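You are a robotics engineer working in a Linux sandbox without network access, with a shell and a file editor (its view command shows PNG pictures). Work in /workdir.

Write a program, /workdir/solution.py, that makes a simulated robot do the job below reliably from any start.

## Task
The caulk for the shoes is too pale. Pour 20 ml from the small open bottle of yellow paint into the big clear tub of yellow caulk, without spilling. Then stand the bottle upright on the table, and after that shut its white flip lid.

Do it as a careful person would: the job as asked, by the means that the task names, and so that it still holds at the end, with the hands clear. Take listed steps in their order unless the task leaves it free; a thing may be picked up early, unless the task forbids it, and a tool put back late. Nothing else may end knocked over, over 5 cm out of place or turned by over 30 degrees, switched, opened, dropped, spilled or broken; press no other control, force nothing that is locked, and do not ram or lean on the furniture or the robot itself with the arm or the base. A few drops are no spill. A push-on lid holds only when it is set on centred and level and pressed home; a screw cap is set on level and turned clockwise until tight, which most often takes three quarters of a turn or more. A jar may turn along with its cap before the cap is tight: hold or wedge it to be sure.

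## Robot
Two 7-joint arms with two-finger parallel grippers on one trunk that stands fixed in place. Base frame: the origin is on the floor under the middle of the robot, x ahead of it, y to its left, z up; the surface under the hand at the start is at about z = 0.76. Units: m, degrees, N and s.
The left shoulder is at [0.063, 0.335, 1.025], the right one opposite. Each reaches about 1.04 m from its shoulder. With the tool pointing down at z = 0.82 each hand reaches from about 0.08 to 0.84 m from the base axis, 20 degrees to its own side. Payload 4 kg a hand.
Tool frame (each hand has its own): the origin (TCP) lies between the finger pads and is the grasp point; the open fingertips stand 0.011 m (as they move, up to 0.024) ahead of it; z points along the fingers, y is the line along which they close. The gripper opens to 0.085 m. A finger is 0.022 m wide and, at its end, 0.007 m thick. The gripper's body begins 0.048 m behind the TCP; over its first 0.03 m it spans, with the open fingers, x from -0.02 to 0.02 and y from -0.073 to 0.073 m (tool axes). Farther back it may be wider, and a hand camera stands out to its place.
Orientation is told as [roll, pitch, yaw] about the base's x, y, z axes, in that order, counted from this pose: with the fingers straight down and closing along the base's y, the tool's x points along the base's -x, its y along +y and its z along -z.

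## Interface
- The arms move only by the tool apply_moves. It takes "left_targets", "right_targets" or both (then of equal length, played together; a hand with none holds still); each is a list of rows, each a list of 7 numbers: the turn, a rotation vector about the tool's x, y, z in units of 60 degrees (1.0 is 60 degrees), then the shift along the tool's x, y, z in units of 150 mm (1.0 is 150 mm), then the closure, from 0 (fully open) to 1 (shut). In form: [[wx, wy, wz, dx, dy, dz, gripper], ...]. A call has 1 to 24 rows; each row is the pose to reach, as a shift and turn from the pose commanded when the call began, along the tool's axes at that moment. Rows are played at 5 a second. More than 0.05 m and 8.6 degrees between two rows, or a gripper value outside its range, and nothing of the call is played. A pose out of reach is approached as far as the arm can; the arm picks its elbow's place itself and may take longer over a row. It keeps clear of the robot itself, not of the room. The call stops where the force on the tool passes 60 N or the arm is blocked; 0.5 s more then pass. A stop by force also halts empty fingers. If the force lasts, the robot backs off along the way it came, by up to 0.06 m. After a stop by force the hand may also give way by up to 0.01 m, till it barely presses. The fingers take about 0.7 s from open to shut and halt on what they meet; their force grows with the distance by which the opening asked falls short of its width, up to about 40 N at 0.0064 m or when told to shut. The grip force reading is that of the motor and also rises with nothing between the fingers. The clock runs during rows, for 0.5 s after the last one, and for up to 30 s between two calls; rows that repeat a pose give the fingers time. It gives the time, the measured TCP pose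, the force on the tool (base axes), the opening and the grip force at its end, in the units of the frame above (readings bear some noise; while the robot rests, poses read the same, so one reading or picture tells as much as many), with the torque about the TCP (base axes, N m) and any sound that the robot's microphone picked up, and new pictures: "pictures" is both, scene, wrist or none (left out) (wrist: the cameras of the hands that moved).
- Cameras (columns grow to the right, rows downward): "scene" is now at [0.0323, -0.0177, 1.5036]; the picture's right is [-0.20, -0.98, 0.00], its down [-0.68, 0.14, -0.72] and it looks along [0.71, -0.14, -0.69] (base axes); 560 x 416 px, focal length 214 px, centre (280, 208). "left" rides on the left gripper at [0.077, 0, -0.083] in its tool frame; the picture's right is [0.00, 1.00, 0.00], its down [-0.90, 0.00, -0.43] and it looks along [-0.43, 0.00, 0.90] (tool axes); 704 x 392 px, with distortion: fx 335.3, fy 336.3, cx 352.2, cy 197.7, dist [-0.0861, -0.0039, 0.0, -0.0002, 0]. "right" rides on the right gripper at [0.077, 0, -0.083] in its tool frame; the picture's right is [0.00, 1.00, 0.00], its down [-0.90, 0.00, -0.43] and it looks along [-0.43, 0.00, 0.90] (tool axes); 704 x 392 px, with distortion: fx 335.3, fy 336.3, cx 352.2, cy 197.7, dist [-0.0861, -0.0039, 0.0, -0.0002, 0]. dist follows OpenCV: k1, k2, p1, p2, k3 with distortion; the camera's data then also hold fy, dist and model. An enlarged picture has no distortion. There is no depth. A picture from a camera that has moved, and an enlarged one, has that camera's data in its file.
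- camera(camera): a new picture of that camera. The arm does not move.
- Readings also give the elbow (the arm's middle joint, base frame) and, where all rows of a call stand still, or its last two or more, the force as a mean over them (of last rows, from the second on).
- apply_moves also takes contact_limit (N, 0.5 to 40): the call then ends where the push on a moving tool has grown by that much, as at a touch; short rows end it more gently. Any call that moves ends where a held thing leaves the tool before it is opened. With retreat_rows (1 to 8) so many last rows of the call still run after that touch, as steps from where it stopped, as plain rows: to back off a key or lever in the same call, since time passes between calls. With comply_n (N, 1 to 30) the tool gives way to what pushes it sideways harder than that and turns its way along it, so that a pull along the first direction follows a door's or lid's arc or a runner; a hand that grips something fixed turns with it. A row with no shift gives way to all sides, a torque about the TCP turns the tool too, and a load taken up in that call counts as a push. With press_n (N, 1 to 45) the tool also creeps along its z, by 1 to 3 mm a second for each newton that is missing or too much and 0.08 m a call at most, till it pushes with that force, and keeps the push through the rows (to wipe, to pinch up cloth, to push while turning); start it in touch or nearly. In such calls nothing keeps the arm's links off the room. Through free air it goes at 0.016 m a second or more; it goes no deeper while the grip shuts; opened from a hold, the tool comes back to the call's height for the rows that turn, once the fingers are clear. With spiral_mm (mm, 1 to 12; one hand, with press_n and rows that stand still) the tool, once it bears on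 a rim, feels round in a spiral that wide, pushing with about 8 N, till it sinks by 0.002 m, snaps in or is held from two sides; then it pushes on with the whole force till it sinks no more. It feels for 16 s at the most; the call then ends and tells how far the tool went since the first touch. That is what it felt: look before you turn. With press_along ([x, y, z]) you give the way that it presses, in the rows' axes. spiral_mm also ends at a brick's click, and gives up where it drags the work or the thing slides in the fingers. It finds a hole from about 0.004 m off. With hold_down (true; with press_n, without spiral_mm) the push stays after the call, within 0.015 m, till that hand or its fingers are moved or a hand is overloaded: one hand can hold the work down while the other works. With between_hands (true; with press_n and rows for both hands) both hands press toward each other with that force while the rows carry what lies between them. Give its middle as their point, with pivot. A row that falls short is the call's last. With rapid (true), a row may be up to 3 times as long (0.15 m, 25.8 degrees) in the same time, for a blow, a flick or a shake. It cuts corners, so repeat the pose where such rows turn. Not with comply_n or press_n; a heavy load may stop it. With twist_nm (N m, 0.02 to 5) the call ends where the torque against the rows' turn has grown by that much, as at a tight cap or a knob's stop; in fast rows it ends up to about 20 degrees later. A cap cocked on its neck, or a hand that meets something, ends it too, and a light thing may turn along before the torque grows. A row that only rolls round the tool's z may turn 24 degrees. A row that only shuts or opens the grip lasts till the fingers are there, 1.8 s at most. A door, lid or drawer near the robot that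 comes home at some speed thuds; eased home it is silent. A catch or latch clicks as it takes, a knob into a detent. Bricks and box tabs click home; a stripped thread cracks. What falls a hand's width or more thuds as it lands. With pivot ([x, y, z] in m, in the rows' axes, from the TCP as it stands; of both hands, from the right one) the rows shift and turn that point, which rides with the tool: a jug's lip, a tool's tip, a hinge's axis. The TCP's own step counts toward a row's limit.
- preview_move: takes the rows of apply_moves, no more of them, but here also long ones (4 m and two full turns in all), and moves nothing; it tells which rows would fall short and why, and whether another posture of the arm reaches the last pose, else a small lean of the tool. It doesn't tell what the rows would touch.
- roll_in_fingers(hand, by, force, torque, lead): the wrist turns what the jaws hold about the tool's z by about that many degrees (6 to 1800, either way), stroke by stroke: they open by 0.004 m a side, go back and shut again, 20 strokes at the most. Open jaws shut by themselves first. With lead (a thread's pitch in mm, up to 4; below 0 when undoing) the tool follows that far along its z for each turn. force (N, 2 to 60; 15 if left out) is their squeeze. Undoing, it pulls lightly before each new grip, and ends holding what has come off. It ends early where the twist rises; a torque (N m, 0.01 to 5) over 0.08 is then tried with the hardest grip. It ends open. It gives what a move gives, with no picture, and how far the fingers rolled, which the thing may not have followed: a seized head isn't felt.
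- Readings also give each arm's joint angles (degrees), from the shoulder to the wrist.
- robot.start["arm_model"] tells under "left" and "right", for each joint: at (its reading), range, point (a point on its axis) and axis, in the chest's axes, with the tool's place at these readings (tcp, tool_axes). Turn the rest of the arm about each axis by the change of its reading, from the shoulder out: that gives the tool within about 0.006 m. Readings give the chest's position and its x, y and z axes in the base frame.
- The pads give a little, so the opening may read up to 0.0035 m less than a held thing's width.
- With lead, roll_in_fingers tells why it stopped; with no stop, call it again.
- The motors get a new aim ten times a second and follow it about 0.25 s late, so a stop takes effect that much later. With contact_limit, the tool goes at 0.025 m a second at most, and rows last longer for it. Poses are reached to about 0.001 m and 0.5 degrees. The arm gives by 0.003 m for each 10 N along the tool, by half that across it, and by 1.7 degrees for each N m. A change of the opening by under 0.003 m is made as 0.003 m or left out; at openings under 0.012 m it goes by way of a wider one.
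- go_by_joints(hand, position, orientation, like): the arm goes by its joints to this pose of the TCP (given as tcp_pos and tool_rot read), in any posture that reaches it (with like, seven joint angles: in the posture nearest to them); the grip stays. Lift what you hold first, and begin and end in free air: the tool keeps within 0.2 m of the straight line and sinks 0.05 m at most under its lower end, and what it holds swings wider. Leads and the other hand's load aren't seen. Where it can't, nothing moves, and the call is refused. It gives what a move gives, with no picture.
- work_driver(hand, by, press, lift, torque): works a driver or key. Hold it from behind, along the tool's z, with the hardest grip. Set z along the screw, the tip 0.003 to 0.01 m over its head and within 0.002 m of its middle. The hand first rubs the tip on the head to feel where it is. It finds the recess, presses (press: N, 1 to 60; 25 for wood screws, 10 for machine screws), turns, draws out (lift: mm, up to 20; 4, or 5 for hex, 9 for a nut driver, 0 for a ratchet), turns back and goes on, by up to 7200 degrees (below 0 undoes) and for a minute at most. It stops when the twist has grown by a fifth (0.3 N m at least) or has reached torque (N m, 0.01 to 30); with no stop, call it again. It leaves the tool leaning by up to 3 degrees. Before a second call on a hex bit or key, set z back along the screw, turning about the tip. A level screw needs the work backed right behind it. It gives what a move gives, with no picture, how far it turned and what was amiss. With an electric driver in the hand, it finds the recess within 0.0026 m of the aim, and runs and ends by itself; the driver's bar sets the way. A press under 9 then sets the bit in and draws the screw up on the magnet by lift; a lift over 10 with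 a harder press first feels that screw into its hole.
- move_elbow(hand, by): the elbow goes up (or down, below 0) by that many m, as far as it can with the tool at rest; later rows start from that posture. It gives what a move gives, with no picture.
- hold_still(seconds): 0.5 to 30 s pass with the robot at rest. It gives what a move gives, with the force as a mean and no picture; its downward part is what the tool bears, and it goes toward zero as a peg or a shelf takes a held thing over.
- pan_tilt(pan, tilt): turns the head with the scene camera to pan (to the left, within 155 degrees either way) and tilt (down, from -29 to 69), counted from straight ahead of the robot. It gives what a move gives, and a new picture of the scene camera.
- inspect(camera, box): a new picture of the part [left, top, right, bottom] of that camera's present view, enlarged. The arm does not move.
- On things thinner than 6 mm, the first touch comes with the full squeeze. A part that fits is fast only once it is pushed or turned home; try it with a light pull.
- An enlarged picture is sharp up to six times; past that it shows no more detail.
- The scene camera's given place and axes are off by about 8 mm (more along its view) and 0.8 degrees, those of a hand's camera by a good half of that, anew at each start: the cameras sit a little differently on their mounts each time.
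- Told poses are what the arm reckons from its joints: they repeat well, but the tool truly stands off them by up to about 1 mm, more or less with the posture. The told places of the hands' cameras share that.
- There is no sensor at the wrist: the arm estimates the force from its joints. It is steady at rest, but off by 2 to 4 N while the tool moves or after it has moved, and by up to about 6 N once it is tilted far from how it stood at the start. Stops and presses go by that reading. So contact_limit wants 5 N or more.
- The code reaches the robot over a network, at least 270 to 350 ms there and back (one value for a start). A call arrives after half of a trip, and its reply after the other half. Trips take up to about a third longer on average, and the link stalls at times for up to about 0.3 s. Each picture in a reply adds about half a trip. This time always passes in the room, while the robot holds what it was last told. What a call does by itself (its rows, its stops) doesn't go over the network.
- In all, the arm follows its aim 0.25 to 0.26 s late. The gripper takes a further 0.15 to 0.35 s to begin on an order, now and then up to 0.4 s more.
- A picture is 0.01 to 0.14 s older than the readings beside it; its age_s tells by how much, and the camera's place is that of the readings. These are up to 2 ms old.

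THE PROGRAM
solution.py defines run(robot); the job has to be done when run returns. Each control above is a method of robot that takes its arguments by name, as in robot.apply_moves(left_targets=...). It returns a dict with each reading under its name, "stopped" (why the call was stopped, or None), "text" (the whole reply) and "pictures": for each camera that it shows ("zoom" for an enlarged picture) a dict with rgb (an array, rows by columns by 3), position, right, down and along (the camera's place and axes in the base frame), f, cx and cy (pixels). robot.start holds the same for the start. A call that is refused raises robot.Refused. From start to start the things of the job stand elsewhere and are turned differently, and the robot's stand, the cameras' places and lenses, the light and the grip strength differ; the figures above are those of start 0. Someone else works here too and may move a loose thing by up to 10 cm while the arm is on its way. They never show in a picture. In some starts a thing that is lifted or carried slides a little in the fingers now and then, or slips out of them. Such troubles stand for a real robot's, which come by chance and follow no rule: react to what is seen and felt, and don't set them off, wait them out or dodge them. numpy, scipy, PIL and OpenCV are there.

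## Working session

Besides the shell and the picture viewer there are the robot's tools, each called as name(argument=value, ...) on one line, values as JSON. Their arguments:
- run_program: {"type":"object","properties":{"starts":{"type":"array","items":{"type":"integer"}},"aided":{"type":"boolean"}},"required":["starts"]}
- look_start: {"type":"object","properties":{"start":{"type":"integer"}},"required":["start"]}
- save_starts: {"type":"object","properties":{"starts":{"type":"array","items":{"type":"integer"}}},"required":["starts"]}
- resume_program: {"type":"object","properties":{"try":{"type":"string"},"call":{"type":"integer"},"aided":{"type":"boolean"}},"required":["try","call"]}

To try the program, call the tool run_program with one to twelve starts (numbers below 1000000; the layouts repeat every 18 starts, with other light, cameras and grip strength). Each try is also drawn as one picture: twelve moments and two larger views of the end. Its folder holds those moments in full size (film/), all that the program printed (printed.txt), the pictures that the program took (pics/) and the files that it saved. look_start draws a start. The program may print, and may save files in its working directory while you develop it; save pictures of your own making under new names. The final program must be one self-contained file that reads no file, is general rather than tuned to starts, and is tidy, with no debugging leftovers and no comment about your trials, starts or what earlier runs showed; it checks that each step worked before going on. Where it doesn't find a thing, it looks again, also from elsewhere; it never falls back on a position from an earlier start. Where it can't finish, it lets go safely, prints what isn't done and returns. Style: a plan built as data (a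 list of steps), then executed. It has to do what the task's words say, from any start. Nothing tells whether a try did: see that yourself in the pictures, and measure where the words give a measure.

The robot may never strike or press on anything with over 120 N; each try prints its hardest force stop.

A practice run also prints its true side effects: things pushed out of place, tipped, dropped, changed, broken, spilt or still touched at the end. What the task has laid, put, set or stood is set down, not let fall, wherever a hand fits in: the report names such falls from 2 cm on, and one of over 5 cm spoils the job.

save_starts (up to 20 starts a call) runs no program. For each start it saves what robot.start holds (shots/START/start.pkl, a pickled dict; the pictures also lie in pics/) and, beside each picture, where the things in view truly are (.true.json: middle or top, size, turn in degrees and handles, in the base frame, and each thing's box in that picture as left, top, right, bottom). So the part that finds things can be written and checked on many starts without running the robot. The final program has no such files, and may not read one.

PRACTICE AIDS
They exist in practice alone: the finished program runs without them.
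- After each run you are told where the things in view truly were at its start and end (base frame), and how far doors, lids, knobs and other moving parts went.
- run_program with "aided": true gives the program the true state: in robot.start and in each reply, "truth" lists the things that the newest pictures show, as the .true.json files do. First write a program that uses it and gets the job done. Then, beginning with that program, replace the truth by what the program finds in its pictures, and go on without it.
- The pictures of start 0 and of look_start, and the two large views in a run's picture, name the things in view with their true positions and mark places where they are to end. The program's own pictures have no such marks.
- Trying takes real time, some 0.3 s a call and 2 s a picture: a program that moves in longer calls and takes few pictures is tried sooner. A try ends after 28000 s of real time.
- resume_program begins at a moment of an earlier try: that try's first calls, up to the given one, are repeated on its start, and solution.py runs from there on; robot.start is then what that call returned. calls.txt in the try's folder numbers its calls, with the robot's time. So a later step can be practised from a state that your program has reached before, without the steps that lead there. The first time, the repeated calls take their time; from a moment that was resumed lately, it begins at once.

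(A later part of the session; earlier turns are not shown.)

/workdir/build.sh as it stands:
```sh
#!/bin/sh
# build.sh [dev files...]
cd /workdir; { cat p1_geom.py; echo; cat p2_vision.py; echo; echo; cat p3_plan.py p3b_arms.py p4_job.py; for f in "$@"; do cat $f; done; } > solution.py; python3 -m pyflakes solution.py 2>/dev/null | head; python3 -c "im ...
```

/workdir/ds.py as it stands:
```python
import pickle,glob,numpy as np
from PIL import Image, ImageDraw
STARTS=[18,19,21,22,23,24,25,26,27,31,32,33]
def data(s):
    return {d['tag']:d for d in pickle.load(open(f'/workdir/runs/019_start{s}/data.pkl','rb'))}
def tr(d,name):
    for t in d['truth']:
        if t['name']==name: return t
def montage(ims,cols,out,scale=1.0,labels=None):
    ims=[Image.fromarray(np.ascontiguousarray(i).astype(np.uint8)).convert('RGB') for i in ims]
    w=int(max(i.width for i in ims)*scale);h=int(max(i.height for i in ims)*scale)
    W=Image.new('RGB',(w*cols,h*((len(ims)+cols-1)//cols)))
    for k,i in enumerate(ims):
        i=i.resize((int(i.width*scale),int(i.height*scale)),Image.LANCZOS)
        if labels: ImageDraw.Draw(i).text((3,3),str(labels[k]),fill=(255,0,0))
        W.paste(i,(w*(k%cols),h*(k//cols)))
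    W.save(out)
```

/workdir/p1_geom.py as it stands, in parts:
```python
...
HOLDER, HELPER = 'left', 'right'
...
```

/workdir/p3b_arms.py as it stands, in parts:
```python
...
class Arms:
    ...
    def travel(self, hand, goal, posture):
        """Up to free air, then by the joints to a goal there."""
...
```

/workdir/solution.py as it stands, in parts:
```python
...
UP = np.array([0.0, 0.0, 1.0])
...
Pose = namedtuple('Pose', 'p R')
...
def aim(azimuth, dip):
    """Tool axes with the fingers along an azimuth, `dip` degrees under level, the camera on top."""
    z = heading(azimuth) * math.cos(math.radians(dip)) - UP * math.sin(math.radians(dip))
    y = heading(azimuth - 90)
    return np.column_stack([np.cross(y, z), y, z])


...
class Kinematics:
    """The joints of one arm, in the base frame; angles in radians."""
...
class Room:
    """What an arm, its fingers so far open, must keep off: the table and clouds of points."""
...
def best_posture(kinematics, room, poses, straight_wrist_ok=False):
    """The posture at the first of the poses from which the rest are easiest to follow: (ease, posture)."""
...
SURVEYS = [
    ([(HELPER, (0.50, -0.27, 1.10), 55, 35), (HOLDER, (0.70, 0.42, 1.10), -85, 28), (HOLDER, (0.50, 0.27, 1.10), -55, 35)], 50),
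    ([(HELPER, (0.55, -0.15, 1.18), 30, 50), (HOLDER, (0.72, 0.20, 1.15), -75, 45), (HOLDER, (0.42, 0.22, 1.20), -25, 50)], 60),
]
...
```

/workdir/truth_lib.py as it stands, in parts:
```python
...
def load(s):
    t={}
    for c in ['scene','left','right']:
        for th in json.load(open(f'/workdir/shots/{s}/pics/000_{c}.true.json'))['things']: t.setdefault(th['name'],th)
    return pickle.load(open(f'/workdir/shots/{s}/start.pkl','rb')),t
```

```bash
cd /workdir && cat p4_job.py
```

```text
# ---------------------------------------------------------------- the job

WANTED_ML, NEAR_ENOUGH_ML = 20.0, 2.5
NEWTONS_PER_ML, EMPTY_WEIGHT = 0.0108, 0.17
SAFE_TILT, STEEPEST_TILT = 55, 120
WORK_SPOT, WORK_RADIUS = (0.55, 0.12), 0.17
HINGE_AZIMUTH, HINGE_LEEWAY = -140, 52
WIDE, LOOSE, SHUT = 0.22, 0.5, 1.0

# Where the hands look from (hand, place, azimuth, dip) and the head's tilt: a first round, and a second if need be.
SURVEYS = [
    ([(HELPER, (0.50, -0.27, 1.10), 55, 35), (HOLDER, (0.70, 0.42, 1.10), -85, 28), (HOLDER, (0.50, 0.27, 1.10), -55, 35)], 50),
    ([(HELPER, (0.55, -0.15, 1.18), 30, 50), (HOLDER, (0.72, 0.20, 1.15), -75, 45), (HOLDER, (0.42, 0.22, 1.20), -25, 50)], 60),
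]
GRIP_AZIMUTHS = (-70, -85, -55, -100, -40, -115, -25, -130, -10, 5)
POUR_AZIMUTHS = (-90, -105, -75, -120, -135)
WATCH_AZIMUTHS = (70, 50, 90, 30)
PUSH_DIPS = (55, 45, 65)


def tilt_for(wanted, inside):
    """The tilt at which one dip of the bottle gives the wanted ml, with so many ml inside."""
    return 102


def pour_path(grip, tub, held, azimuth):
    return [grip, at_height(grip, CARRY_Z)] + [pouring_pose(tub, held, azimuth, tilt) for tilt in (0, 60, STEEPEST_TILT)]


class Job:
    """What is known of the things, and the steps of the job."""

    def __init__(self, robot):
        self.arms = Arms(robot)
        self.clutter = Clutter()
        self.map([View(picture) for picture in robot.start['pictures'].values()])
        self.tub = self.bottle = self.lid_angle = None
        self.around = None      # the azimuth from which the holder's fingers are round the bottle
        self.held = None        # the bottle's frame in the holder's, while it is gripped and seen
        self.first_held = self.first_seen = self.last_seen = None
        self.first_weight = self.weight = None
        self.pours = 0
        self.stood = self.lid_shut = self.clear = False

    # ---- looking

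    def map(self, views):
        for view in views:
            self.clutter.add(view, self.arms.balls(HOLDER, HELPER))

    def room(self, *others, **options):
        """The obstacles: the clutter, the tub and the given points."""
        return Room(self.clutter.points(), tub_points(self.tub), *others, **options)

    def room_of(self, hand):
        return self.room(skin(*self.arms.balls(HELPER if hand == HOLDER else HOLDER)))

    def hinge(self):
        return azimuth_of(self.bottle.R[:, 0])

    def sight(self, search=False):
        """Measures the standing bottle with the holder's camera; gives the view and the bottle as it has it."""
        view = self.arms.look(HOLDER)
        rough = spot_bottle([view]) if search else self.bottle.p
        seen = None if rough is None else fit_standing(view, Pose(rough, self.bottle.R), self.lid_angle)
        if seen is None or np.linalg.norm(onto_table(view, seen).p - self.bottle.p) > 0.03:
            raise Trouble('the bottle does not stand where it was seen before')
        lid = None if self.lid_shut else find_lid(view, seen)
        if lid is not None:
            seen = fit_standing(view, *lid) or lid[0]
            self.lid_angle = lid[1]
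        self.bottle = onto_table(view, seen)
        return view, seen

    def watch_tub(self):
        """Measures the tub with the helper's camera."""
        tub = find_tub([self.arms.look(HELPER)])
        if tub is None or np.linalg.norm(tub.p - self.tub.p) > 0.03:
            raise Trouble('the tub does not stand where it was seen before')
        return tub

    # ---- planning

    def rate_pour(self, room, bottle, grip_azimuth):
        """The ease of pouring after a grip from this azimuth, and the posture to come in with."""
        grip = grip_pose(bottle, grip_azimuth)
        held = compose(invert(grip), bottle)
        best = (-1.0, None)
        for azimuth in POUR_AZIMUTHS if room.hand_gap(way_in(grip)) > 0 else ():
            path = way_in(grip)[:2] + pour_path(grip, self.tub, held, azimuth)
            best = max(best, best_posture(self.arms.kinematics[HOLDER], room, path), key=lambda rating: rating[0])
            if best[0] > 0.4:
                break
        return best

    def rate_shutting(self, room, bottle):
        """The ease of shutting the lid, and how: the holder's azimuth and posture, the helper's dip and posture."""
        best = (-1.0, None)
        for azimuth in sorted(GRIP_AZIMUTHS[:4], key=lambda azimuth: abs(wrap(azimuth - azimuth_of(bottle.R[:, 0]) - 55))):
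            grip = grip_pose(bottle, azimuth)
            holding, posture = best_posture(self.arms.kinematics[HOLDER], room, way_in(grip))
            if holding > max(0, best[0]):
                beside = self.room(skin(*hand_balls(grip, 2 * BOTTLE_RADIUS)), opening=0)
                for dip in PUSH_DIPS:
                    pushing, push_posture = best_posture(self.arms.kinematics[HELPER], beside, lid_stroke(bottle, dip), True)
                    if min(holding, pushing) > best[0]:
                        best = (min(holding, pushing), (azimuth, posture, dip, push_posture))
                    if best[0] > 0.3:
                        return best
        return best

    def rate_place(self, room, bottle, leeway):
        """The ease of the work that is left with the bottle standing so, its hinge off by up to `leeway` degrees."""
        if (math.dist(bottle.p[:2], WORK_SPOT) > WORK_RADIUS or room.bottle_gap([bottle]) < 0.02
                or abs(wrap(azimuth_of(bottle.R[:, 0]) - HINGE_AZIMUTH)) > HINGE_LEEWAY - leeway):
            return -1.0
        worst = 1.0
        for off in {-leeway, leeway}:
            if worst > 0.1:
                worst = min(worst, self.rate_shutting(room, Pose(bottle.p, turn(UP, off) @ bottle.R))[0])
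        if worst > 0.1 and not self.has_poured():
            worst = min(worst, max(self.rate_pour(room, bottle, azimuth)[0] for azimuth in GRIP_AZIMUTHS[:2]))
        return worst

    def choose_place(self):
        """The frame, on bare table, at which the rest of the work is easy and that is soonest reached."""
        room = self.room()
        spots = [spot for spot in table_grid(0.04).reshape(-1, 3)
                 if math.dist(spot[:2], WORK_SPOT) < WORK_RADIUS - 0.02 and self.clutter.is_bare(spot)]

        def effort(place):
            return (math.dist(place.p[:2], WORK_SPOT) + 0.3 * np.linalg.norm(place.p - self.bottle.p)
                    + 0.001 * np.linalg.norm(turn_between(self.bottle.R, place.R)))

        places = [standing(spot, HINGE_AZIMUTH + off) for spot in spots for off in (-30, -15, 0, 15, 30)]
        return pick(sorted(places, key=effort), lambda place: (self.rate_place(room, place, 18), None),
                    'work on the bottle', good=0.3, least=0.1)[0]

    # ---- handling the bottle

    def come_behind(self, azimuth, posture):
        """Brings the holder's open fingers behind the bottle, looking at it on the way."""
        self.leave()
        self.arms.travel(HOLDER, way_in(grip_pose(self.bottle, azimuth))[0], posture)
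        self.arms.set_fingers(HOLDER, WIDE)
        for above in (0.055, 0):
            self.arms.move(HOLDER, shifted(way_in(grip_pose(self.bottle, azimuth))[1], UP * above))
            self.sight(search=True)

    def come_round(self, azimuth, posture):
        """Brings the holder's open fingers round the bottle."""
        self.come_behind(azimuth, posture)
        self.around = azimuth
        self.arms.move(HOLDER, *way_in(grip_pose(self.bottle, azimuth))[1:], step=0.015)

    def come_round_to_pour(self):
        if self.around is None:
            room = self.room_of(HOLDER)
            self.come_round(*pick(GRIP_AZIMUTHS[:4], lambda azimuth: self.rate_pour(room, self.bottle, azimuth),
                                  'pour', good=0.35))

    def squeeze(self):
        self.arms.set_fingers(HOLDER, SHUT)
        if not 0.028 < self.arms.opening(HOLDER) < 0.036:
            raise Trouble('the fingers did not close on the body of the bottle')

    def grasp(self):
        """Centres the fingers on the bottle, shuts them and notes how it sits between them."""
        self.sight()
        self.arms.move(HOLDER, grip_pose(self.bottle, self.around))
        self.squeeze()
        view, seen = self.sight()
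        tool = self.arms.pose(HOLDER)
        self.bottle = shifted(self.bottle, tool.R[:, 1] * ((tool.p - self.bottle.p) @ tool.R[:, 1]))
        self.held = self.first_held = compose(invert(tool), self.bottle)
        self.first_seen = self.last_seen = compose(invert(tool), fit_held(view, tool, seen, self.lid_angle) or seen)

    def check_grip(self):
        """Follows a little sliding of the bottle in the fingers; more than that is trouble."""
        tool = self.arms.pose(HOLDER)
        seen = fit_held(self.arms.look(HOLDER), tool, compose(tool, self.last_seen), self.lid_angle)
        if seen is None or self.arms.opening(HOLDER) < 0.0285:
            self.held = None
            raise Trouble('the bottle slipped')
        seen = compose(invert(tool), seen)
        self.last_seen = seen
        self.held = compose(compose(seen, invert(self.first_seen)), self.first_held)
        change = compose(invert(self.first_held), self.held)
        if lean_of(change) > 18 or np.linalg.norm(placed(change, UP * GRIP_HEIGHT) - UP * GRIP_HEIGHT) > 0.018:
            raise Trouble('the bottle slid in the fingers')

    def carry(self, *goals):
        """Carries the bottle through the goals, checking the grip at each, and more often as it rises."""
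        for goal in goals:
            while goal.p[2] > self.arms.aimed[HOLDER].p[2] + 0.03 and self.arms.aimed[HOLDER].p[2] < 0.9:
                self.arms.move(HOLDER, shifted(self.arms.aimed[HOLDER], UP * 0.02), step=0.01)
                self.check_grip()
            self.arms.move(HOLDER, goal, step=0.02, degrees=6)
            self.check_grip()

    def set_down(self):
        """Lowers the bottle, upright if its lean is known, until the table bears it, and loosens the fingers."""
        start = self.arms.aimed[HOLDER]
        end = at_height(start, TABLE_Z + GRIP_HEIGHT)
        near = start
        if self.held is not None:
            bottle = compose(start, self.held)
            self.bottle = standing(placed(bottle, UP * GRIP_HEIGHT), azimuth_of(bottle.R[:, 0]))
            end = compose(self.bottle, invert(self.held))
            start = at_height(end, max(start.p[2], end.p[2] + 0.008))
            near = shifted(end, UP * 0.008)
            self.arms.move(HOLDER, start)
        path = through([start, near], 0.005, 5) + through([near, shifted(end, -0.006 * UP)], 0.0015, 5)
        for first in range(0, len(path), 24):
            if self.arms.play(HOLDER, path[first:first + 24], contact_limit=7):
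                break
        self.held = None
        self.arms.play(HOLDER, [self.arms.aimed[HOLDER]] * 3, [0.58, LOOSE, LOOSE])
        self.arms.set_fingers(HOLDER, WIDE)

    def leave(self):
        """Draws the holder's open fingers back from the bottle."""
        if self.around is not None:
            self.arms.set_fingers(HOLDER, WIDE)
            tool = self.arms.aimed[HOLDER]
            level = shifted(tool, -0.025 * heading(azimuth_of(tool.R[:, 2])))
            self.around = None
            self.arms.move(HOLDER, level, backed_off(level, APPROACH - 0.02), step=0.015)

    def recover(self):
        """Sets down what is held, takes both hands up and forgets where things stood."""
        arms = self.arms
        if arms.pose(HELPER).p[2] < TRAVEL_Z - 0.01:
            arms.move(HELPER, at_height(arms.aimed[HELPER], TRAVEL_Z))
        arms.set_fingers(HELPER, 0.0)
        if arms.closure[HOLDER] == SHUT and arms.opening(HOLDER) > 0.002:
            tool = arms.aimed[HOLDER]
            if tool.p[2] > TABLE_Z + GRIP_HEIGHT + 0.03 and math.dist(tool.p[:2], self.bottle.p[:2]) > 0.02:
                home = grip_pose(self.bottle, self.around)
                arms.move(HOLDER, *(at_height(pose, CARRY_Z + 0.06) for pose in (tool, home)), step=0.02, degrees=6)
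            self.set_down()
        if arms.closure[HOLDER] != SHUT:
            self.leave()
        self.around = self.held = self.bottle = None
        self.lid_angle = 0 if self.lid_shut else None
        arms.move(HOLDER, at_height(arms.aimed[HOLDER], TRAVEL_Z))
        arms.set_fingers(HOLDER, 0.0)

    # ---- the steps

    def survey(self):
        arms = self.arms
        for looks, tilt in SURVEYS:
            views = []
            for hand, place, azimuth, dip in looks:
                goal = Pose(np.array(place), aim(azimuth, dip))
                arms.travel(hand, goal, best_posture(arms.kinematics[hand], Room([-UP]), [goal], True)[1])
                views.append(arms.look(hand))
                self.map(views[-1:])
            views.append(View(arms.call('pan_tilt', pan=0, tilt=tilt)['pictures']['scene']))
            self.map(views[-1:])
            tub, foot = find_tub(views), spot_bottle(views)
            if tub is not None and foot is not None:
                self.tub, self.bottle = tub, standing(foot, 0)
                self.clutter.forget(np.vstack([tub_points(tub), foot]))
                return
        raise Trouble('did not find the tub' if tub is None else 'did not find the bottle standing on the table')

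    def see_lid(self):
        room, azimuths = self.room_of(HOLDER), list(GRIP_AZIMUTHS)
        while self.lid_angle is None:
            azimuth, posture = pick(azimuths, lambda azimuth: best_posture(
                self.arms.kinematics[HOLDER], room, way_in(grip_pose(self.bottle, azimuth))), 'see the lid', good=0.6)
            azimuths.remove(azimuth)
            self.come_behind(azimuth, posture)

    def is_in_place(self):
        return self.lid_shut or self.rate_place(self.room(), self.bottle, 0 if self.first_weight else 10) > 0.1

    def bring(self):
        """One carry to a good place, which also turns the bottle as far toward it as the arm can."""
        kinematics, room, goal = self.arms.kinematics[HOLDER], self.room_of(HOLDER), self.choose_place()
        firsts, lasts = ([azimuth for azimuth in GRIP_AZIMUTHS
                          if best_posture(kinematics, room, way_in(grip_pose(bottle, azimuth)))[0] > 0.15]
                         for bottle in (self.bottle, goal))

        def rate(option):
            start, end = grip_pose(self.bottle, option[0]), grip_pose(goal, option[1])
            held = compose(invert(start), self.bottle)
            for way in ways_across(start, end):
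                gap = room.bottle_gap([compose(pose, held) for pose in through(way, 0.02, 15)])
                if gap > min(0.02, room.bottle_gap([self.bottle]) - 0.005):
                    score, posture = best_posture(kinematics, room, way_in(start) + way + way_in(end)[::-1])
                    if score > 0.15:
                        return score, (way, posture)
            return -1.0, None

        def turn_left_over(option):
            return max(8, abs(wrap(self.hinge() + option[1] - option[0] - azimuth_of(goal.R[:, 0]))))

        options = sorted(itertools.product(firsts, lasts), key=turn_left_over)
        (azimuth, _), (way, posture) = pick(options, rate, 'carry the bottle to a clear spot', good=0.3)
        self.come_round(azimuth, posture)
        self.grasp()
        self.carry(shifted(self.arms.aimed[HOLDER], UP * 0.012), *through(way, 0.06, 40))
        self.set_down()
        self.leave()
        self.sight(search=True)

    def weigh(self):
        """Takes the bottle just off the table and lets it go, again and again: the arm feels its weight leave."""
        self.come_round_to_pour()
        arms, readings = self.arms, []
        for _ in range(8):
            grip = grip_pose(self.bottle, self.around)
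            arms.move(HOLDER, grip)
            self.squeeze()
            arms.play(HOLDER, [shifted(grip, UP * 0.0025)] * 3)
            loaded = np.array(arms.rest(1.5)[f'{HOLDER}_mean force'])
            arms.set_fingers(HOLDER, LOOSE)
            readings.append(np.array(arms.rest(1.5)[f'{HOLDER}_mean force']) - loaded)
        self.weight = float(np.median(readings, axis=0)[2])
        if self.pours == 0:
            self.first_weight = self.weight
        self.sight()

    def poured(self):
        return (self.first_weight - self.weight) / NEWTONS_PER_ML

    def has_poured(self):
        return self.pours >= 3 or (self.weight is not None and self.poured() > WANTED_ML - NEAR_ENOUGH_ML)

    def dip(self, azimuth):
        """Tips the bottle over the tub for a fixed time and rights it again."""
        tilt = tilt_for(WANTED_ML - self.poured(), (self.weight - EMPTY_WEIGHT) / NEWTONS_PER_ML)
        upright, safe, steep = (pouring_pose(self.tub, self.held, azimuth, angle) for angle in (0, SAFE_TILT, tilt))
        down = [pouring_pose(self.tub, self.held, azimuth, angle) for angle in np.linspace(SAFE_TILT, tilt, 9)]
        self.arms.move(HOLDER, safe)
        self.pours, self.weight = self.pours + 1, None
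        self.arms.play(HOLDER, down[1:] + [steep] * 5 + down[-2::-1])
        self.arms.move(HOLDER, safe, upright, degrees=8, rows=8)

    def pour(self):
        arms = self.arms
        room = self.room_of(HELPER)
        azimuth, posture = pick(WATCH_AZIMUTHS, lambda azimuth: best_posture(
            arms.kinematics[HELPER], room, [watching_pose(self.tub, azimuth)], True), 'watch the tub')
        arms.travel(HELPER, watching_pose(self.tub, azimuth), posture)
        self.tub = self.watch_tub()
        self.come_round_to_pour()
        self.grasp()
        grip, room = arms.aimed[HOLDER], self.room_of(HOLDER)
        azimuth, _ = pick(POUR_AZIMUTHS, lambda azimuth: ease(arms.kinematics[HOLDER], room, through(
            pour_path(grip, self.tub, self.held, azimuth), 0.04, 10), arms.joints(HOLDER)), 'pour', good=0.45, least=0.05)
        self.carry(at_height(grip, CARRY_Z))
        self.carry(pouring_pose(self.tub, self.held, azimuth, 0))
        self.watch_tub()
        self.dip(azimuth)
        self.check_grip()
        arms.move(HOLDER, at_height(grip, CARRY_Z), step=0.025, rows=10)
        self.carry(shifted(grip, UP * 0.05))
        self.set_down()
        self.sight()

    def stand(self):
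        """Takes the hand away and sees that the bottle stands by itself."""
        self.leave()
        self.arms.rest(1.0)
        self.sight(search=True)
        self.stood = True

    def shut_lid(self):
        """The holder steadies the standing bottle; the helper's shut fingers swing the lid over and press it home."""
        arms = self.arms
        score, how = self.rate_shutting(self.room_of(HOLDER), self.bottle)
        if score <= 0:
            raise Trouble('found no safe way to shut the lid')
        azimuth, posture, dip, push_posture = how
        self.come_round(azimuth, posture)
        self.grasp()
        stroke = lid_stroke(self.bottle, dip)
        arms.travel(HELPER, stroke[0], push_posture)
        arms.set_fingers(HELPER, SHUT)
        arms.move(HELPER, *stroke[1:3], step=0.02)
        arms.heard = ''
        arms.move(HELPER, *stroke[3:], step=0.004)
        touched = arms.play(HELPER, through([stroke[-1], shifted(stroke[-1], -0.014 * UP)], 0.001, 5), contact_limit=8)
        depth = stroke[-1].p[2] - arms.pose(HELPER).p[2]
        home = 'click' in arms.heard or (touched and depth > 0.006)
        arms.move(HELPER, shifted(stroke[-1], UP * 0.02), stroke[1], stroke[0])
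        arms.set_fingers(HELPER, 0.0)
        nozzle = placed(compose(arms.pose(HOLDER), self.last_seen), ring(0.002, 0.002, NOZZLE[0][1], 8))
        if not home or nozzle_signs(arms.look(HOLDER), nozzle).max() > 0.2:
            raise Trouble('the lid did not click shut')
        self.lid_shut, self.lid_angle = True, 0

    def clear_hands(self):
        if self.around is not None:
            self.arms.set_fingers(HOLDER, LOOSE)
            self.leave()
            self.sight(search=True)
        self.arms.move(HOLDER, at_height(self.arms.aimed[HOLDER], TRAVEL_Z))
        self.clear = True


Step = namedtuple('Step', 'goal action is_done')

# The first step that is not done is taken next, so a step comes round again when its result is lost.
PLAN = [
    Step('find the tub and the bottle', Job.survey, lambda job: job.bottle is not None),
    Step('see how the lid stands', Job.see_lid, lambda job: job.lid_angle is not None),
    Step('bring the bottle to a clear spot, its hinge toward the helper', Job.bring, Job.is_in_place),
    Step('weigh the bottle', Job.weigh, lambda job: job.weight is not None),
    Step('pour 20 ml into the tub', Job.pour, Job.has_poured),
    Step('stand the bottle upright on the table', Job.stand, lambda job: job.stood),
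    Step('shut the lid', Job.shut_lid, lambda job: job.lid_shut),
    Step('clear the hands', Job.clear_hands, lambda job: job.clear),
]
MOST_STEPS, MOST_TROUBLES = 60, 8


def run(robot):
    job, troubles = Job(robot), 0
    for _ in range(MOST_STEPS):
        step = next((step for step in PLAN if not step.is_done(job)), None)
        if step is None or troubles == MOST_TROUBLES:
            break
        try:
            step.action(job)
        except Trouble as trouble:
            troubles += 1
            print(f'Could not {step.goal} yet: {trouble}.')
            with contextlib.suppress(Trouble):
                job.recover()
    if step is None:
        print(f'Poured {job.poured():.1f} ml by weight; the bottle stands with its lid shut.')
    else:
        print('Not done: ' + '; '.join(later.goal for later in PLAN[PLAN.index(step):]) + '.')
```

```bash
cd /workdir && cat p2_vision.py; cat dev_common.py dev_nopour.py; cat t13.py
```

```text
# ---------------------------------------------------------------- seeing

# The bottle's parts as rings (radius, height), in the order in which they hide each other from above.
LABEL = [(BOTTLE_RADIUS, 0.003), (BOTTLE_RADIUS, 0.057)]
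BAND = [(BOTTLE_RADIUS, 0.057), (BOTTLE_RADIUS, 0.0755), (0.013, 0.0837)]
CAP = [(0.0148, 0.0837), (0.0133, 0.0998)]
NOZZLE = [(0.0026, 0.1015)]
LID = [(0.0130, 0.0), (0.0133, 0.0044)]
HINGE = (0.0148, 0, 0.1005)
LID_OPENINGS = (128, 150, 139, 116, 104, 92, 80, 68, 56)
CAULK = (0.083, 0.047, 0.07)
WORK_AREA = ((0.22, 1.06), (-0.46, 0.56))
VOXEL = 0.015
BALL = np.array([corner for corner in itertools.product((-1, 0, 1), repeat=3) if any(corner)])
BALL = BALL / np.linalg.norm(BALL, axis=1)[:, None]


def ramp(value, low, high):
    return np.clip((value - low) / (high - low), 0, 1)


def ring(half_length, half_width, height, count=40):
    angles = np.linspace(0, 2 * math.pi, count, endpoint=False)
    return np.column_stack([half_length * np.cos(angles), half_width * np.sin(angles), np.full(count, height)])


def rings(part):
    return np.vstack([ring(radius, radius, height) for radius, height in part])


def placed(frame, points):
    return points @ frame.R.T + frame.p


def table_grid(step):
    """Points of the table's plane over the work area, as rows by columns by 3."""
    x, y = np.meshgrid(*(np.arange(low, high, step) for low, high in WORK_AREA), indexing='ij')
    return np.dstack([x, y, np.full_like(x, TABLE_Z)])


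def disc(radius):
    return cv2.getStructuringElement(cv2.MORPH_ELLIPSE, (2 * round(radius) + 1,) * 2)


class View:
    """A picture with its camera, and how well each pixel fits each colour, balanced on the white table."""

    def __init__(self, picture):
        self.camera, self.position = picture, picture['position']
        rgb = cv2.GaussianBlur(picture['rgb'].astype(np.float32), (0, 0), 0.7)
        pixels = rgb[::4, ::4].reshape(-1, 3)
        least = pixels.min(axis=1)
        whiteness = least * (least > 0.7 * pixels.max(axis=1))
        white = np.median(pixels[whiteness >= np.percentile(whiteness, 60)], axis=0)
        red, green, blue = cv2.split(rgb / np.maximum(white, 1))
        most, least = np.maximum(np.maximum(red, green), blue), np.minimum(np.minimum(red, green), blue)
        yellowness = (np.minimum(red, green) - blue) / (np.minimum(red, green) + 0.1)
        greenish = ramp(green / (red + 1e-3), 0.84, 0.90)
        self.grey = (red + green + blue) / 3
        self.yellow = ramp(yellowness, 0.12, 0.42)
        self.orange = self.yellow * (1 - greenish) * ramp(green / (red + 1e-3), 0.55, 0.65)
        self.lemon = ramp(yellowness, 0.25, 0.5) * greenish * ramp(green, 0.55, 0.75) * (green < 1.03 * red)
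        self.blue = ramp((blue - (red + green) / 2) / (blue + 0.1), 0.08, 0.2)
        self.dark = (1 - ramp(most, 0.25, 0.35)) * (1 - self.blue) * (1 - self.yellow)
        self.pale = ((least > 0.5) & (least > 0.78 * most)).astype(np.float32)

    def project(self, points):
        camera = self.camera
        rays = (points - self.position) @ np.array([camera['right'], camera['down'], camera['along']]).T
        flat = rays[..., :2] / np.maximum(rays[..., 2:], 1e-3)
        square = np.minimum((flat ** 2).sum(axis=-1, keepdims=True), 2.5)
        k1, k2 = camera.get('dist', (0, 0))[:2]
        focal = [camera['f'], camera.get('fy', camera['f'])]
        return flat * (1 + k1 * square + k2 * square ** 2) * focal + [camera['cx'] - 0.5, camera['cy'] - 0.5]

    def sample(self, image, points):
        """An image's values where points appear in it; 0 outside of it."""
        where = np.clip(self.project(points), -9, 9999).astype(np.float32)
        values = cv2.remap(image, where.reshape(-1, where.shape[-2], 2), None, cv2.INTER_LINEAR)
        return values.reshape(where.shape[:-1])

    def fill(self, canvas, points, value, corner=(0, 0), zoom=1):
        """Paints the outline of a convex body."""
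        where = (np.clip(self.project(points), -999, 1999) - corner + 0.5) * zoom - 0.5
        cv2.fillConvexPoly(canvas, cv2.convexHull(np.round(where * 16).astype(np.int32)), value, shift=4)
        return canvas


class Window:
    """The part of a view round some points, enlarged, with what each kind of surface gains at each pixel."""

    def __init__(self, view, points, gains):
        where = view.project(points)
        self.view = view
        self.corner = np.clip(where.min(axis=0), 0, np.array(view.grey.shape[::-1]) - 2).astype(int)
        (left, top), (right, bottom) = self.corner, np.maximum(where.max(axis=0).astype(int), self.corner + 2)
        self.zoom = int(np.clip(250 / np.ptp(where, axis=0).max(), 1, 4))
        self.gains = [cv2.resize(gain[top:bottom, left:right], None, fx=self.zoom, fy=self.zoom) for gain in gains]

    def draw(self, bodies):
        """Each pixel's body, counted from 1; later bodies hide earlier ones."""
        canvas = np.zeros(self.gains[0].shape, np.uint8)
        for number, points in enumerate(bodies, 1):
            self.view.fill(canvas, points, number, self.corner, self.zoom)
        return canvas


def climb(merit, steps):
    """The arguments near zero at which `merit` is highest, searched with steps of the given sizes."""
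    best = np.zeros(len(steps))
    for size in (1.0, 0.3):
        simplex = np.vstack([best, best + size * np.eye(len(steps))])
        best = minimize(lambda x: -merit(x * steps), best, method='Nelder-Mead',
                        options=dict(initial_simplex=simplex, xatol=0.02, fatol=np.inf, maxfev=250)).x
    return best * steps


def bottle_signs(view, grid):
    """For each spot of the table, how much the view looks like the bottle standing there."""
    front = (view.position - grid) * [1, 1, 0]
    front *= BOTTLE_RADIUS / np.linalg.norm(front, axis=-1, keepdims=True)
    side = np.cross(UP, front)

    def mean(image, *offsets):
        return np.mean([view.sample(image, grid + offset) for offset in offsets], axis=0)

    label = mean(view.blue, *(0.8 * front + s * side + z * UP for s in (-0.6, 0, 0.6) for z in (0.015, 0.03, 0.048)))
    band = mean(view.orange, *(0.9 * front + s * side + z * UP for s in (-0.4, 0.4) for z in (0.066, 0.074)))
    cap = mean(view.pale, 0.8 * front + 0.095 * UP, 0.6 * front + BOTTLE_HEIGHT * UP)
    beside = [mean(np.maximum(view.blue, view.orange), *(s * side + z * UP for z in (0.02, 0.045, 0.07))) for s in (-1.7, 1.7)]
    return np.sqrt(label * band) * (0.5 + 0.5 * cap) * (1 - np.minimum(*beside))


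def spot_bottle(views):
    """Roughly where the bottle stands, or None."""
    step = 0.004
    grid = table_grid(step)
    signs = [bottle_signs(view, grid) for view in views]
    votes = sum(cv2.dilate(sign, disc(0.014 / step)) + 0.3 * sign for sign in signs)
    best = np.unravel_index(votes.argmax(), votes.shape)
    return grid[best] if votes[best] > 0.8 else None


def lid_frame(bottle, opening):
    """The lid's frame: origin in the middle of its rim, z toward its top."""
    hinge = Pose(np.array(HINGE), turn([0, 1, 0], opening))
    return compose(compose(bottle, hinge), Pose(np.array([-HINGE[0], 0, 0]), np.eye(3)))


def fit_standing(view, guess, opening=None):
    """The standing bottle's frame as the view has it, a little off the table by the camera's error; or None.

    `opening` is the lid's angle, if the guess tells where its hinge is.
    """
    parts = [placed(guess, rings(part)) for part in (LABEL, BAND, CAP, NOZZLE)]
    if opening is not None:
        parts.append(placed(lid_frame(guess, opening), 1.1 * rings(LID)))
    seen = 1 - view.dark
    gains = [0.3 * seen * (2 * view.blue - 0.7), seen * (2 * view.orange - 1), 0 * seen, 4 * (2 * view.yellow - 1)]
    window = Window(view, placed(guess, rings([(0.035, -0.01), (0.03, 0.115)])), gains)

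    def shown(shift):
        drawn = window.draw([part + shift for part in parts])
        return [gain[drawn == number] for number, gain in enumerate(window.gains, 1)]

    shift = climb(lambda shift: sum(gain.sum() for gain in shown(shift)), np.full(3, 0.004))
    band = shown(shift)[1]
    fits = (band > 0).sum() > 0.6 * max(50, (np.abs(band) > 0.1).sum()) and abs(guess.p[2] + shift[2] - TABLE_Z) < 0.025
    return shifted(guess, shift) if fits else None


def onto_table(view, bottle):
    """A standing bottle's frame, moved along the line of sight until it stands on the table."""
    sight = bottle.p + 0.08 * UP - view.position
    return shifted(bottle, sight * (TABLE_Z - bottle.p[2]) / sight[2])


class Edges:
    """The faint outlines of the white cap and lid in a view."""

    def __init__(self, view, bottle):
        self.view = view
        mm = 0.001 * view.camera['f'] / np.linalg.norm(placed(bottle, UP * BOTTLE_HEIGHT) - view.position)
        grey = cv2.GaussianBlur(np.log(view.grey + 0.3), (0, 0), 0.35 * mm)
        self.slopes = [cv2.Sobel(grey, cv2.CV_32F, *order) * mm / 8 for order in ((1, 0), (0, 1))]
        self.pin = cv2.GaussianBlur(cv2.dilate(view.yellow * (1 - view.orange), disc(2 * mm)), (0, 0), mm)

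    def along(self, frames, part):
        """For each frame, how well the part's rings lie on edges that run their way."""
        circles = np.array([placed(frame, rings(part)) for frame in frames]).reshape(len(frames), len(part), -1, 3)
        where = self.view.project(circles)
        way = np.roll(where, 1, axis=2) - np.roll(where, -1, axis=2)
        way /= np.linalg.norm(way, axis=3, keepdims=True) + 1e-6
        dx, dy = (self.view.sample(slope, circles) for slope in self.slopes)
        across, lengthwise = np.abs(dx * way[..., 1] - dy * way[..., 0]), np.abs(dx * way[..., 0] + dy * way[..., 1])
        return ((across - 1.5 * lengthwise) / (np.hypot(dx, dy) + 0.02)).mean(axis=(1, 2))

    def lid(self, bottles, opening):
        """For each frame of the bottle, how much the view looks like its lid at that opening."""
        lid = lid_frame(Pose(np.zeros(3), np.eye(3)), opening)
        lids = [compose(bottle, lid) for bottle in bottles]
        return self.along(lids, LID) + 0.15 * self.view.sample(self.pin, np.array([lid.p for lid in lids]))


def find_lid(view, bottle):
    """The bottle's frame turned toward the open lid's hinge and the lid's angle, or None if no lid stands out."""
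    edges = Edges(view, bottle)
    angles = np.arange(0, 360, 3)
    frames = [Pose(bottle.p, turn(UP, angle)) for angle in angles]
    signs = np.array([edges.lid(frames, opening) for opening in LID_OPENINGS])
    signs[1:] -= 0.1
    opening, best = np.unravel_index(signs.argmax(), signs.shape)
    others = signs[:, np.abs(wrap(angles - angles[best])) > 30]
    return (frames[best], LID_OPENINGS[opening]) if signs.max() > max(0.1, others.max() + 0.05) else None


def nozzle_signs(view, points):
    """How much the view looks like the spot of paint on the white cap at each of the points."""
    near = points[:, None] + ring(0.0016, 0.0016, 0, 8)
    around = points[:, None] + ring(0.008, 0.008, -0.002, 16)
    paint = view.sample(0.7 * view.yellow + 0.3 * view.orange, near).mean(axis=1)
    return paint * view.sample(view.pale, around).mean(axis=1) ** 2


def fit_held(view, tool, guess, opening):
    """The frame of the bottle between the pads, where it may have slid and swivelled from the guess; or None."""
    top = UP * NOZZLE[0][1]
    sight = placed(guess, top) - view.position
    sights = np.array([turn(tool.R[:, 1], angle) @ sight for angle in np.arange(-30, 30, 0.25)])
    signs = cv2.GaussianBlur(nozzle_signs(view, view.position + sights), (1, 0), 0, sigmaY=4).ravel()
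    if signs.max() < 0.15:
        return None
    sight = sights[signs.argmax()]
    edges = Edges(view, guess)

    def frame(farther, swivel, aside):
        axes = turn(tool.R[:, 1], swivel) @ guess.R
        return Pose(view.position + turn(tool.R[:, 1], aside) @ sight * (1 + farther) - axes @ top, axes)

    def merits(changes):
        frames = [frame(*change) for change in changes]
        shoulder, cap = (view.sample(view.orange, np.array([placed(frame, rings([part])) for frame in frames]))
                         for part in ((0.0155, 0.079), (0.0146, 0.0862)))
        return edges.along(frames, CAP[1:]) + edges.lid(frames, opening) + 1.5 * (shoulder - cap).mean(axis=1)

    changes = np.array(list(itertools.product(np.arange(-0.2, 0.8, 0.025), range(-24, 25, 3), (-0.6, 0, 0.6))))
    peaks = np.array([first + climb(lambda change: merits([first + change])[0], np.array([0.02, 2, 0.3]))
                      for first in changes[np.argsort(-merits(changes))[:6]]])
    fits = merits(peaks)
    return frame(*peaks[fits.argmax()]) if fits.max() > 0.4 else None


def find_tub(views):
    """The tub's frame, with x along its long axis, from the caulk seen through its mouth; or None."""
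    step = 0.008
    grid = table_grid(step)
    caulk = sum(cv2.GaussianBlur(view.sample(view.lemon, grid + UP * CAULK[2]), (0, 0), 0.03 / step) for view in views)
    rough = grid[np.unravel_index(caulk.argmax(), caulk.shape)]
    around = rough + rings([(0.13, 0.04), (0.13, TUB_HEIGHT)])
    windows = [Window(view, around, [(1 - view.dark) * (1 - view.blue) * (2 * view.lemon - 1)]) for view in views]

    def shown(x, y, yaw):
        tub = standing(rough + [x, y, 0], yaw)
        surface, mouth = placed(tub, ring(*CAULK)), placed(tub, ring(*TUB_HALF_AXES, TUB_HEIGHT))
        return [window.gains[0][(window.draw([surface]) & window.draw([mouth])) > 0] for window in windows]

    def merit(place):
        return sum(gains.sum() / window.gains[0].size for gains, window in zip(shown(*place), windows))

    first = np.array([0, 0, max(range(0, 180, 20), key=lambda yaw: merit([0, 0, yaw]))])
    x, y, yaw = first + climb(lambda change: merit(first + change), np.array([0.012, 0.012, 12]))
    share = max((gains > 0).sum() / max(100, (np.abs(gains) > 0.2).sum()) for gains in shown(x, y, yaw))
    return standing(rough + [x, y, 0], yaw) if share > 0.6 else None


class Clutter:
    """The space over the table that no camera has seen through, and the table's bare parts."""

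    def __init__(self):
        self.ground = table_grid(VOXEL)
        self.cells = self.ground + (np.arange(18) + 0.3)[:, None, None, None] * VOXEL * UP
        self.free = np.zeros(self.cells.shape[:-1], bool)

    def add(self, view, robot_balls):
        """Frees the cells behind which the view shows the white table."""
        table = cv2.erode(view.pale, disc(0.007 * view.camera['f'] / (view.position[2] - TABLE_Z)))
        for centre, radius in zip(*robot_balls):
            if (centre - view.position) @ view.camera['along'] > radius + 0.02:
                view.fill(table, centre + 1.4 * radius * BALL, 0)
        self.free |= view.sample(table, self.cells) > 0.5

    def table(self):
        """The ground cells from the table's front edge on."""
        rows = np.maximum.accumulate(self.free[0].mean(axis=1) > 0.7)
        return np.broadcast_to(rows[:, None], self.free[0].shape)

    def forget(self, points):
        """Frees the ground under things that are known by themselves."""
        self.free[:3] |= cKDTree(points[:, :2]).query(self.ground[..., :2])[0] < 0.03

    def is_bare(self, spot):
        near = np.linalg.norm(self.ground - spot, axis=2) < 0.045
        return near.any() and (self.free[:3].all(axis=0) & self.table())[near].all()

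    def points(self):
        """The cells that may be filled, built up from the table."""
        filled = (~self.free).astype(np.uint8)
        filled[0] = cv2.morphologyEx(filled[0] & self.table(), cv2.MORPH_OPEN, disc(1))
        for level in range(1, len(filled)):
            filled[level] &= cv2.dilate(filled[level - 1], disc(level % 3 == 1))
        return self.cells[filled > 0]


# ======== dev only
import os, pickle, time, json
START = int(os.getcwd().split('start')[-1]) if 'start' in os.getcwd() else -1
LOG = open('log.txt', 'w')
def log(*a): print(*a, file=LOG, flush=True)
def truth(job, name):
    for th in job.arms.state.get('truth', []):
        if th['name'] == name: return th
def _wrap_step(step):
    def action(job):
        t0, w0, c0 = job.arms.state['time_s'], time.time(), time.process_time()
        try:
            getattr(Job, step.action.__name__)(job)
        finally:
            t = truth(job, 'paint bottle'); b = job.bottle
            log(step.action.__name__, 't %.0f-%.0f wall %.0f cpu %.1f' % (t0, job.arms.state['time_s'], time.time() - w0, time.process_time() - c0),
                'bottle', b and b.p[:2].round(3), b and round(job.hinge()), job.lid_angle, 'true', t and (t['centre'], wrap(t['yaw'] + 90), t['tilt']), 'around', job.around, 'w', job.weight)
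    return step._replace(action=action)
PLAN[:] = [_wrap_step(s) for s in PLAN]
_pick = pick
def pick(options, rate, what, **k):
    scores = []
    def r(o):
        x = rate(o); scores.append(x[0]); return x
    res = _pick(options, r, what, **k); log('   pick', what, (res[0].p.round(2), round(azimuth_of(res[0].R[:, 0]))) if isinstance(res[0], Pose) else res[0], 'ease %.2f' % max(scores), 'of', len(scores)); return res
_check = Job.check_grip
def check_grip(self):
    try: _check(self)
    finally:
        t = truth(self, 'paint bottle'); b = self.held and compose(self.arms.pose(HOLDER), self.held)
        c = self.held and compose(invert(self.first_held), self.held)
        if c is None or lean_of(c) > 4 or (t and t['tilt'] > 2): log('   grip t', self.arms.state['time_s'], 'z', self.arms.pose(HOLDER).p[2], b and (placed(b, UP * 0.051).round(3), round(lean_of(b))), t and (t['centre'], t['tilt']), self.arms.opening(HOLDER))
Job.check_grip = check_grip
_map = Job.map
MAPS = []
def map_(self, views):
    _map(self, views)
    MAPS.append(([v.camera for v in views], {k: v for k, v in self.arms.state.items() if k != 'pictures'}))
    if len(MAPS) <= 5: pickle.dump(MAPS, open('maps.pkl', 'wb'))
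Job.map = map_
def dip(self, azimuth):
    upright, safe = (pouring_pose(self.tub, self.held, azimuth, angle) for angle in (0, SAFE_TILT))
    self.arms.move(HOLDER, safe); self.arms.look(HOLDER); self.arms.move(HOLDER, upright)
    self.pours = 3
Job.dip = dip
def weigh(self):
    self.come_round_to_pour()
    arms, R = self.arms, []
    def series(n): return [arms.rest(0.5)['left_mean force'] for _ in range(n)]
    for variant in 'ABC':
        self.sight(); arms.set_fingers(HOLDER, LOOSE)
        base = grip_pose(self.bottle, self.around)
        if variant == 'B': arms.move(HOLDER, shifted(base, -UP * 0.018), shifted(base, -UP * 0.008), step=0.005)
        for i in range(6):
            grip = arms.aimed[HOLDER] if variant == 'B' else base
            if variant != 'B': arms.move(HOLDER, grip)
            self.squeeze()
            if variant == 'C': arms.play(HOLDER, [shifted(grip, UP * 0.008)] * 2 + [shifted(grip, UP * 0.002)])
            else: arms.play(HOLDER, [shifted(grip, UP * 0.0025)])
            a = series(4); z0 = arms.pose(HOLDER).p.copy()
            arms.set_fingers(HOLDER, 0.55)
            b = series(4)
            R.append((variant, a, b, z0, arms.pose(HOLDER).p.copy(), arms.state['left_joint angles']))
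    pickle.dump(R, open('weigh.pkl', 'wb'))
    self.weight = self.first_weight = 0.58
    self.sight()
Job.weigh = weigh
# offline planning check with the dataset's surveys
from ds import *
import time,sys
exec(open('solution.py').read().split('# ======== dev only')[0])
class R:
    Refused=Exception
class Stop(Exception): pass
_pick=pick; res={}
def pick(options,rate,what,**k):
    res[what[:4]]=_pick(options,rate,what,**k); return res[what[:4]]
for s in STARTS:
    D=data(s); r=R(); r.start=dict(D['start_left']['state'],pictures={c:D['start_'+c]['pic'] for c in('scene','left','right')})
    j=Job(r); j.arms.state=D['survey_scene']['state']; V=[View(D['survey_'+c]['pic']) for c in('scene','left','right')]; j.map(V)
    j.tub=find_tub(V); foot=spot_bottle(V); b=tr(D['ready'],'paint bottle'); j.bottle=standing(foot,b['yaw']+90); j.clutter.forget(np.vstack([tub_points(j.tub),foot])); j.lid_angle=128
    o=f"{s} B {foot[:2].round(2)} h {j.hinge():.0f} tub {j.tub.p[:2].round(2)}"
    def come(az,q): raise Stop
    j.come_round=come
    for n in range(5):
        if j.is_in_place(): break
        t0=time.time()
        try: j.bring()
        except Stop: pass
        except Trouble as e: o+=f' TROUBLE {e}'; break
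        (a,b_),(way,q)=res['carr']; g=res['work'][0]; j.bottle=standing(g.p,j.hinge()+b_-a); o+=f" | {g.p[:2].round(2)}{azimuth_of(g.R[:,0]):.0f} {a}->{b_} way{len(way)} h {j.hinge():.0f} {time.time()-t0:.1f}s"
    sc,how=j.rate_shutting(j.room(),j.bottle)
    print(o,'shut %.2f'%sc,how and (how[0],how[2]))
```

```bash
cd /workdir && cat > t15.py <<'E'
from ds import *
exec(open('solution.py').read().split('# ======== dev only')[0])
D=data(STARTS[0]); st=D['start_left']['state']
import pickle
st=pickle.load(open('shots/0/start.pkl','rb'))
K={h:Kinematics(st,h) for h in('left','right')}
for looks,t in SURVEYS:
    for h,p,az,dip in looks:
        r=best_posture(K[h],Room([-UP]),[Pose(np.array(p),aim(az,dip))],True); print(h,p,az,dip,round(r[0],2),None if r[1] is None else np.degrees(r[1]).round())
print()
for x in(0.55,0.6,0.65,0.7):
  for y in(0.3,0.36,0.42):
    print(x,y,[ (az,dip,round(best_posture(K['left'],Room([-UP]),[Pose(np.array([x,y,1.10]),aim(az,dip))],True)[0],1)) for az in(-60,-75,-90) for dip in(30,45)])
E
python3 t15.py
```

```text
right (0.5, -0.27, 1.1) 55 35 1.0 [-26.   8.   1. 113. 118. -67. -67.]
left (0.7, 0.42, 1.1) -85 28 -1.0 None
left (0.5, 0.27, 1.1) -55 35 1.0 [-26.   8.   1. 113. 118. -67. -67.]
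right (0.55, -0.15, 1.18) 30 50 1.0 [-54.  19. -90.  92.  25.  49.  -9.]
left (0.72, 0.2, 1.15) -75 45 1.0 [  -8.   45.   -2.   36.  137.  -91. -102.]
left (0.42, 0.22, 1.2) -25 50 1.0 [ -26.  -20.  -19.  106.  150.  -60. -142.]

0.55 0.3 [(-60, 30, 1.0), (-60, 45, 1.0), (-75, 30, 1.0), (-75, 45, 1.0), (-90, 30, 1.0), (-90, 45, 1.0)]
0.55 0.36 [(-60, 30, 1.0), (-60, 45, 1.0), (-75, 30, 1.0), (-75, 45, 1.0), (-90, 30, 1.0), (-90, 45, 1.0)]
0.55 0.42 [(-60, 30, 1.0), (-60, 45, 1.0), (-75, 30, 1.0), (-75, 45, 1.0), (-90, 30, 1.0), (-90, 45, 1.0)]
0.6 0.3 [(-60, 30, 1.0), (-60, 45, 1.0), (-75, 30, 1.0), (-75, 45, 1.0), (-90, 30, 1.0), (-90, 45, 1.0)]
0.6 0.36 [(-60, 30, 1.0), (-60, 45, 1.0), (-75, 30, 1.0), (-75, 45, 1.0), (-90, 30, 1.0), (-90, 45, 1.0)]
0.6 0.42 [(-60, 30, 1.0), (-60, 45, 1.0), (-75, 30, 1.0), (-75, 45, 1.0), (-90, 30, 0.8), (-90, 45, 0.9)]
0.65 0.3 [(-60, 30, 1.0), (-60, 45, 1.0), (-75, 30, 1.0), (-75, 45, 1.0), (-90, 30, 1.0), (-90, 45, 1.0)]
0.65 0.36 [(-60, 30, 1.0), (-60, 45, 1.0), (-75, 30, 1.0), (-75, 45, 1.0), (-90, 30, 1.0), (-90, 45, 1.0)]
0.65 0.42 [(-60, 30, 1.0), (-60, 45, 1.0), (-75, 30, 1.0), (-75, 45, 1.0), (-90, 30, 0.0), (-90, 45, 0.1)]
0.7 0.3 [(-60, 30, 1.0), (-60, 45, 1.0), (-75, 30, 1.0), (-75, 45, 1.0), (-90, 30, 1.0), (-90, 45, 0.6)]
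0.7 0.36 [(-60, 30, 1.0), (-60, 45, 1.0), (-75, 30, 1.0), (-75, 45, 1.0), (-90, 30, -1.0), (-90, 45, -1.0)]
0.7 0.42 [(-60, 30, 1.0), (-60, 45, 1.0), (-75, 30, 1.0), (-75, 45, 1.0), (-90, 30, -1.0), (-90, 45, -1.0)]
```

```bash
cd /workdir && python3 - <<'E'
s=open('p4_job.py').read()
s=s.replace("(HOLDER, (0.70, 0.42, 1.10), -85, 28)","(HOLDER, (0.64, 0.40, 1.10), -78, 32)")
s=s.replace("""                arms.travel(hand, goal, best_posture(arms.kinematics[hand], Room([-UP]), [goal], True)[1])
""","""                posture = best_posture(arms.kinematics[hand], Room([-UP]), [goal], True)[1]
                if posture is not None:
                    arms.travel(hand, goal, posture)
""")
open('p4_job.py','w').write(s)
E
./build.sh dev_common.py dev_nopour.py; python3 t15.py | head -6
```

```text
right (0.5, -0.27, 1.1) 55 35 1.0 [-26.   8.   1. 113. 118. -67. -67.]
left (0.64, 0.4, 1.1) -78 32 1.0 [ -33.   47.   -1.   52.  126. -101.  -72.]
left (0.5, 0.27, 1.1) -55 35 1.0 [-26.   8.   1. 113. 118. -67. -67.]
right (0.55, -0.15, 1.18) 30 50 1.0 [-54.  19. -90.  92.  25.  49.  -9.]
left (0.72, 0.2, 1.15) -75 45 1.0 [  -8.   45.   -2.   36.  137.  -91. -102.]
left (0.42, 0.22, 1.2) -25 50 1.0 [ -26.  -20.  -19.  106.  150.  -60. -142.]
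```

run_program(starts=[36], aided=true)

```text
start 36: the program ran to its end; ended at 199 s after 112 calls; force stops 0; side effects: none; picture: runs/022_start36/film.png
truly, at the start (base frame, m): paint bottle middle [0.724, 0.074, 0.811], turned 16.0 degrees; ice cream tub middle [0.473, -0.16, 0.828], turned 104.0 degrees; craft table top [0.76, -0.025, 0.76], turned -90.0 degrees; flip lid middle [0.717, 0.099, 0.872], turned to 128.0 degrees (shut 0.0, open 150.0); plastic spatula middle [0.67, -0.233, 0.764], turned 27.0 degrees
truly, at the end (base frame, m): paint bottle middle [0.724, 0.074, 0.811], turned 16.0 degrees; ice cream tub middle [0.473, -0.16, 0.828], turned 104.0 degrees; craft table top [0.76, -0.025, 0.76], turned -90.0 degrees; flip lid middle [0.717, 0.099, 0.872], turned to 128.0 degrees (shut 0.0, open 150.0); half-used caulk cartridge middle [0.834, 0.255, 0.788], turned -44.0 degrees; caulking gun middle [0.751, 0.285, 0.782], turned -43.0 degrees; gun trigger middle [0.693, 0.315, 0.779], turned to -0.0 degrees (shut 0.0, open 42.0); plastic spatula middle [0.67, -0.233, 0.764], turned 27.0 degrees; plunger rod middle [0.712, 0.373, 0.789], slid to 0.1072 (shut 0.0, open 0.2); clear square lid middle [0.91, 0.08, 0.763], turned -68.0 degrees; release tab middle [0.693, 0.389, 0.789], turned to -0.0 degrees (shut 0.0, open 10.0); plastic spoon middle [0.933, 0.125, 0.766], turned -20.0 degrees; shoe strap middle [0.845, -0.196, 0.892], turned to -58.0 degrees (shut -58.0, open 70.0); jar cap middle [1.017, -0.002, 0.825], turned -88.0 degrees; caulked platform shoe middle [0.841, -0.187, 0.866], turned -66.0 degrees
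truly, parts that move: flip lid turns from 0 (shut) to 150 (open) degrees: 128 at the start, 128 to 128 on the way, 128 at the end; shoe strap turns from -58 (shut) to 70 (open) degrees: -58 at the start, -58 to -58 on the way, -58 at the end; release tab turns from 0 (shut) to 10 (open) degrees: -0 at the start, -0 to -0 on the way, -0 at the end; plunger rod slides from 0 (shut) to 200 (open) mm: 107.2 at the start, 107.2 to 107.2 on the way, 107.2 at the end; gun trigger turns from 0 (shut) to 42 (open) degrees: -0 at the start, -0 to -0 on the way, -0 at the end
Could not see how the lid stands yet: the bottle does not stand where it was seen before.
Could not see how the lid stands yet: the bottle does not stand where it was seen before.
Could not see how the lid stands yet: the bottle does not stand where it was seen before.
Could not see how the lid stands yet: the bottle does not stand where it was seen before.
Could not see how the lid stands yet: the bottle does not stand where it was seen before.
Could not see how the lid stands yet: the bottle does not stand where it was seen before.
Could not see how the lid stands yet: the bottle does not stand where it was seen before.
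Could not see how the lid stands yet: the bottle does not stand where it was seen before.
Not done: find the tub and the bottle; see how the lid stands; bring the bottle to a clear spot, its hinge toward the helper; weigh the bottle; pour 20 ml into the tub; stand the bottle upright on the table; shut the lid; clear the hands.
```

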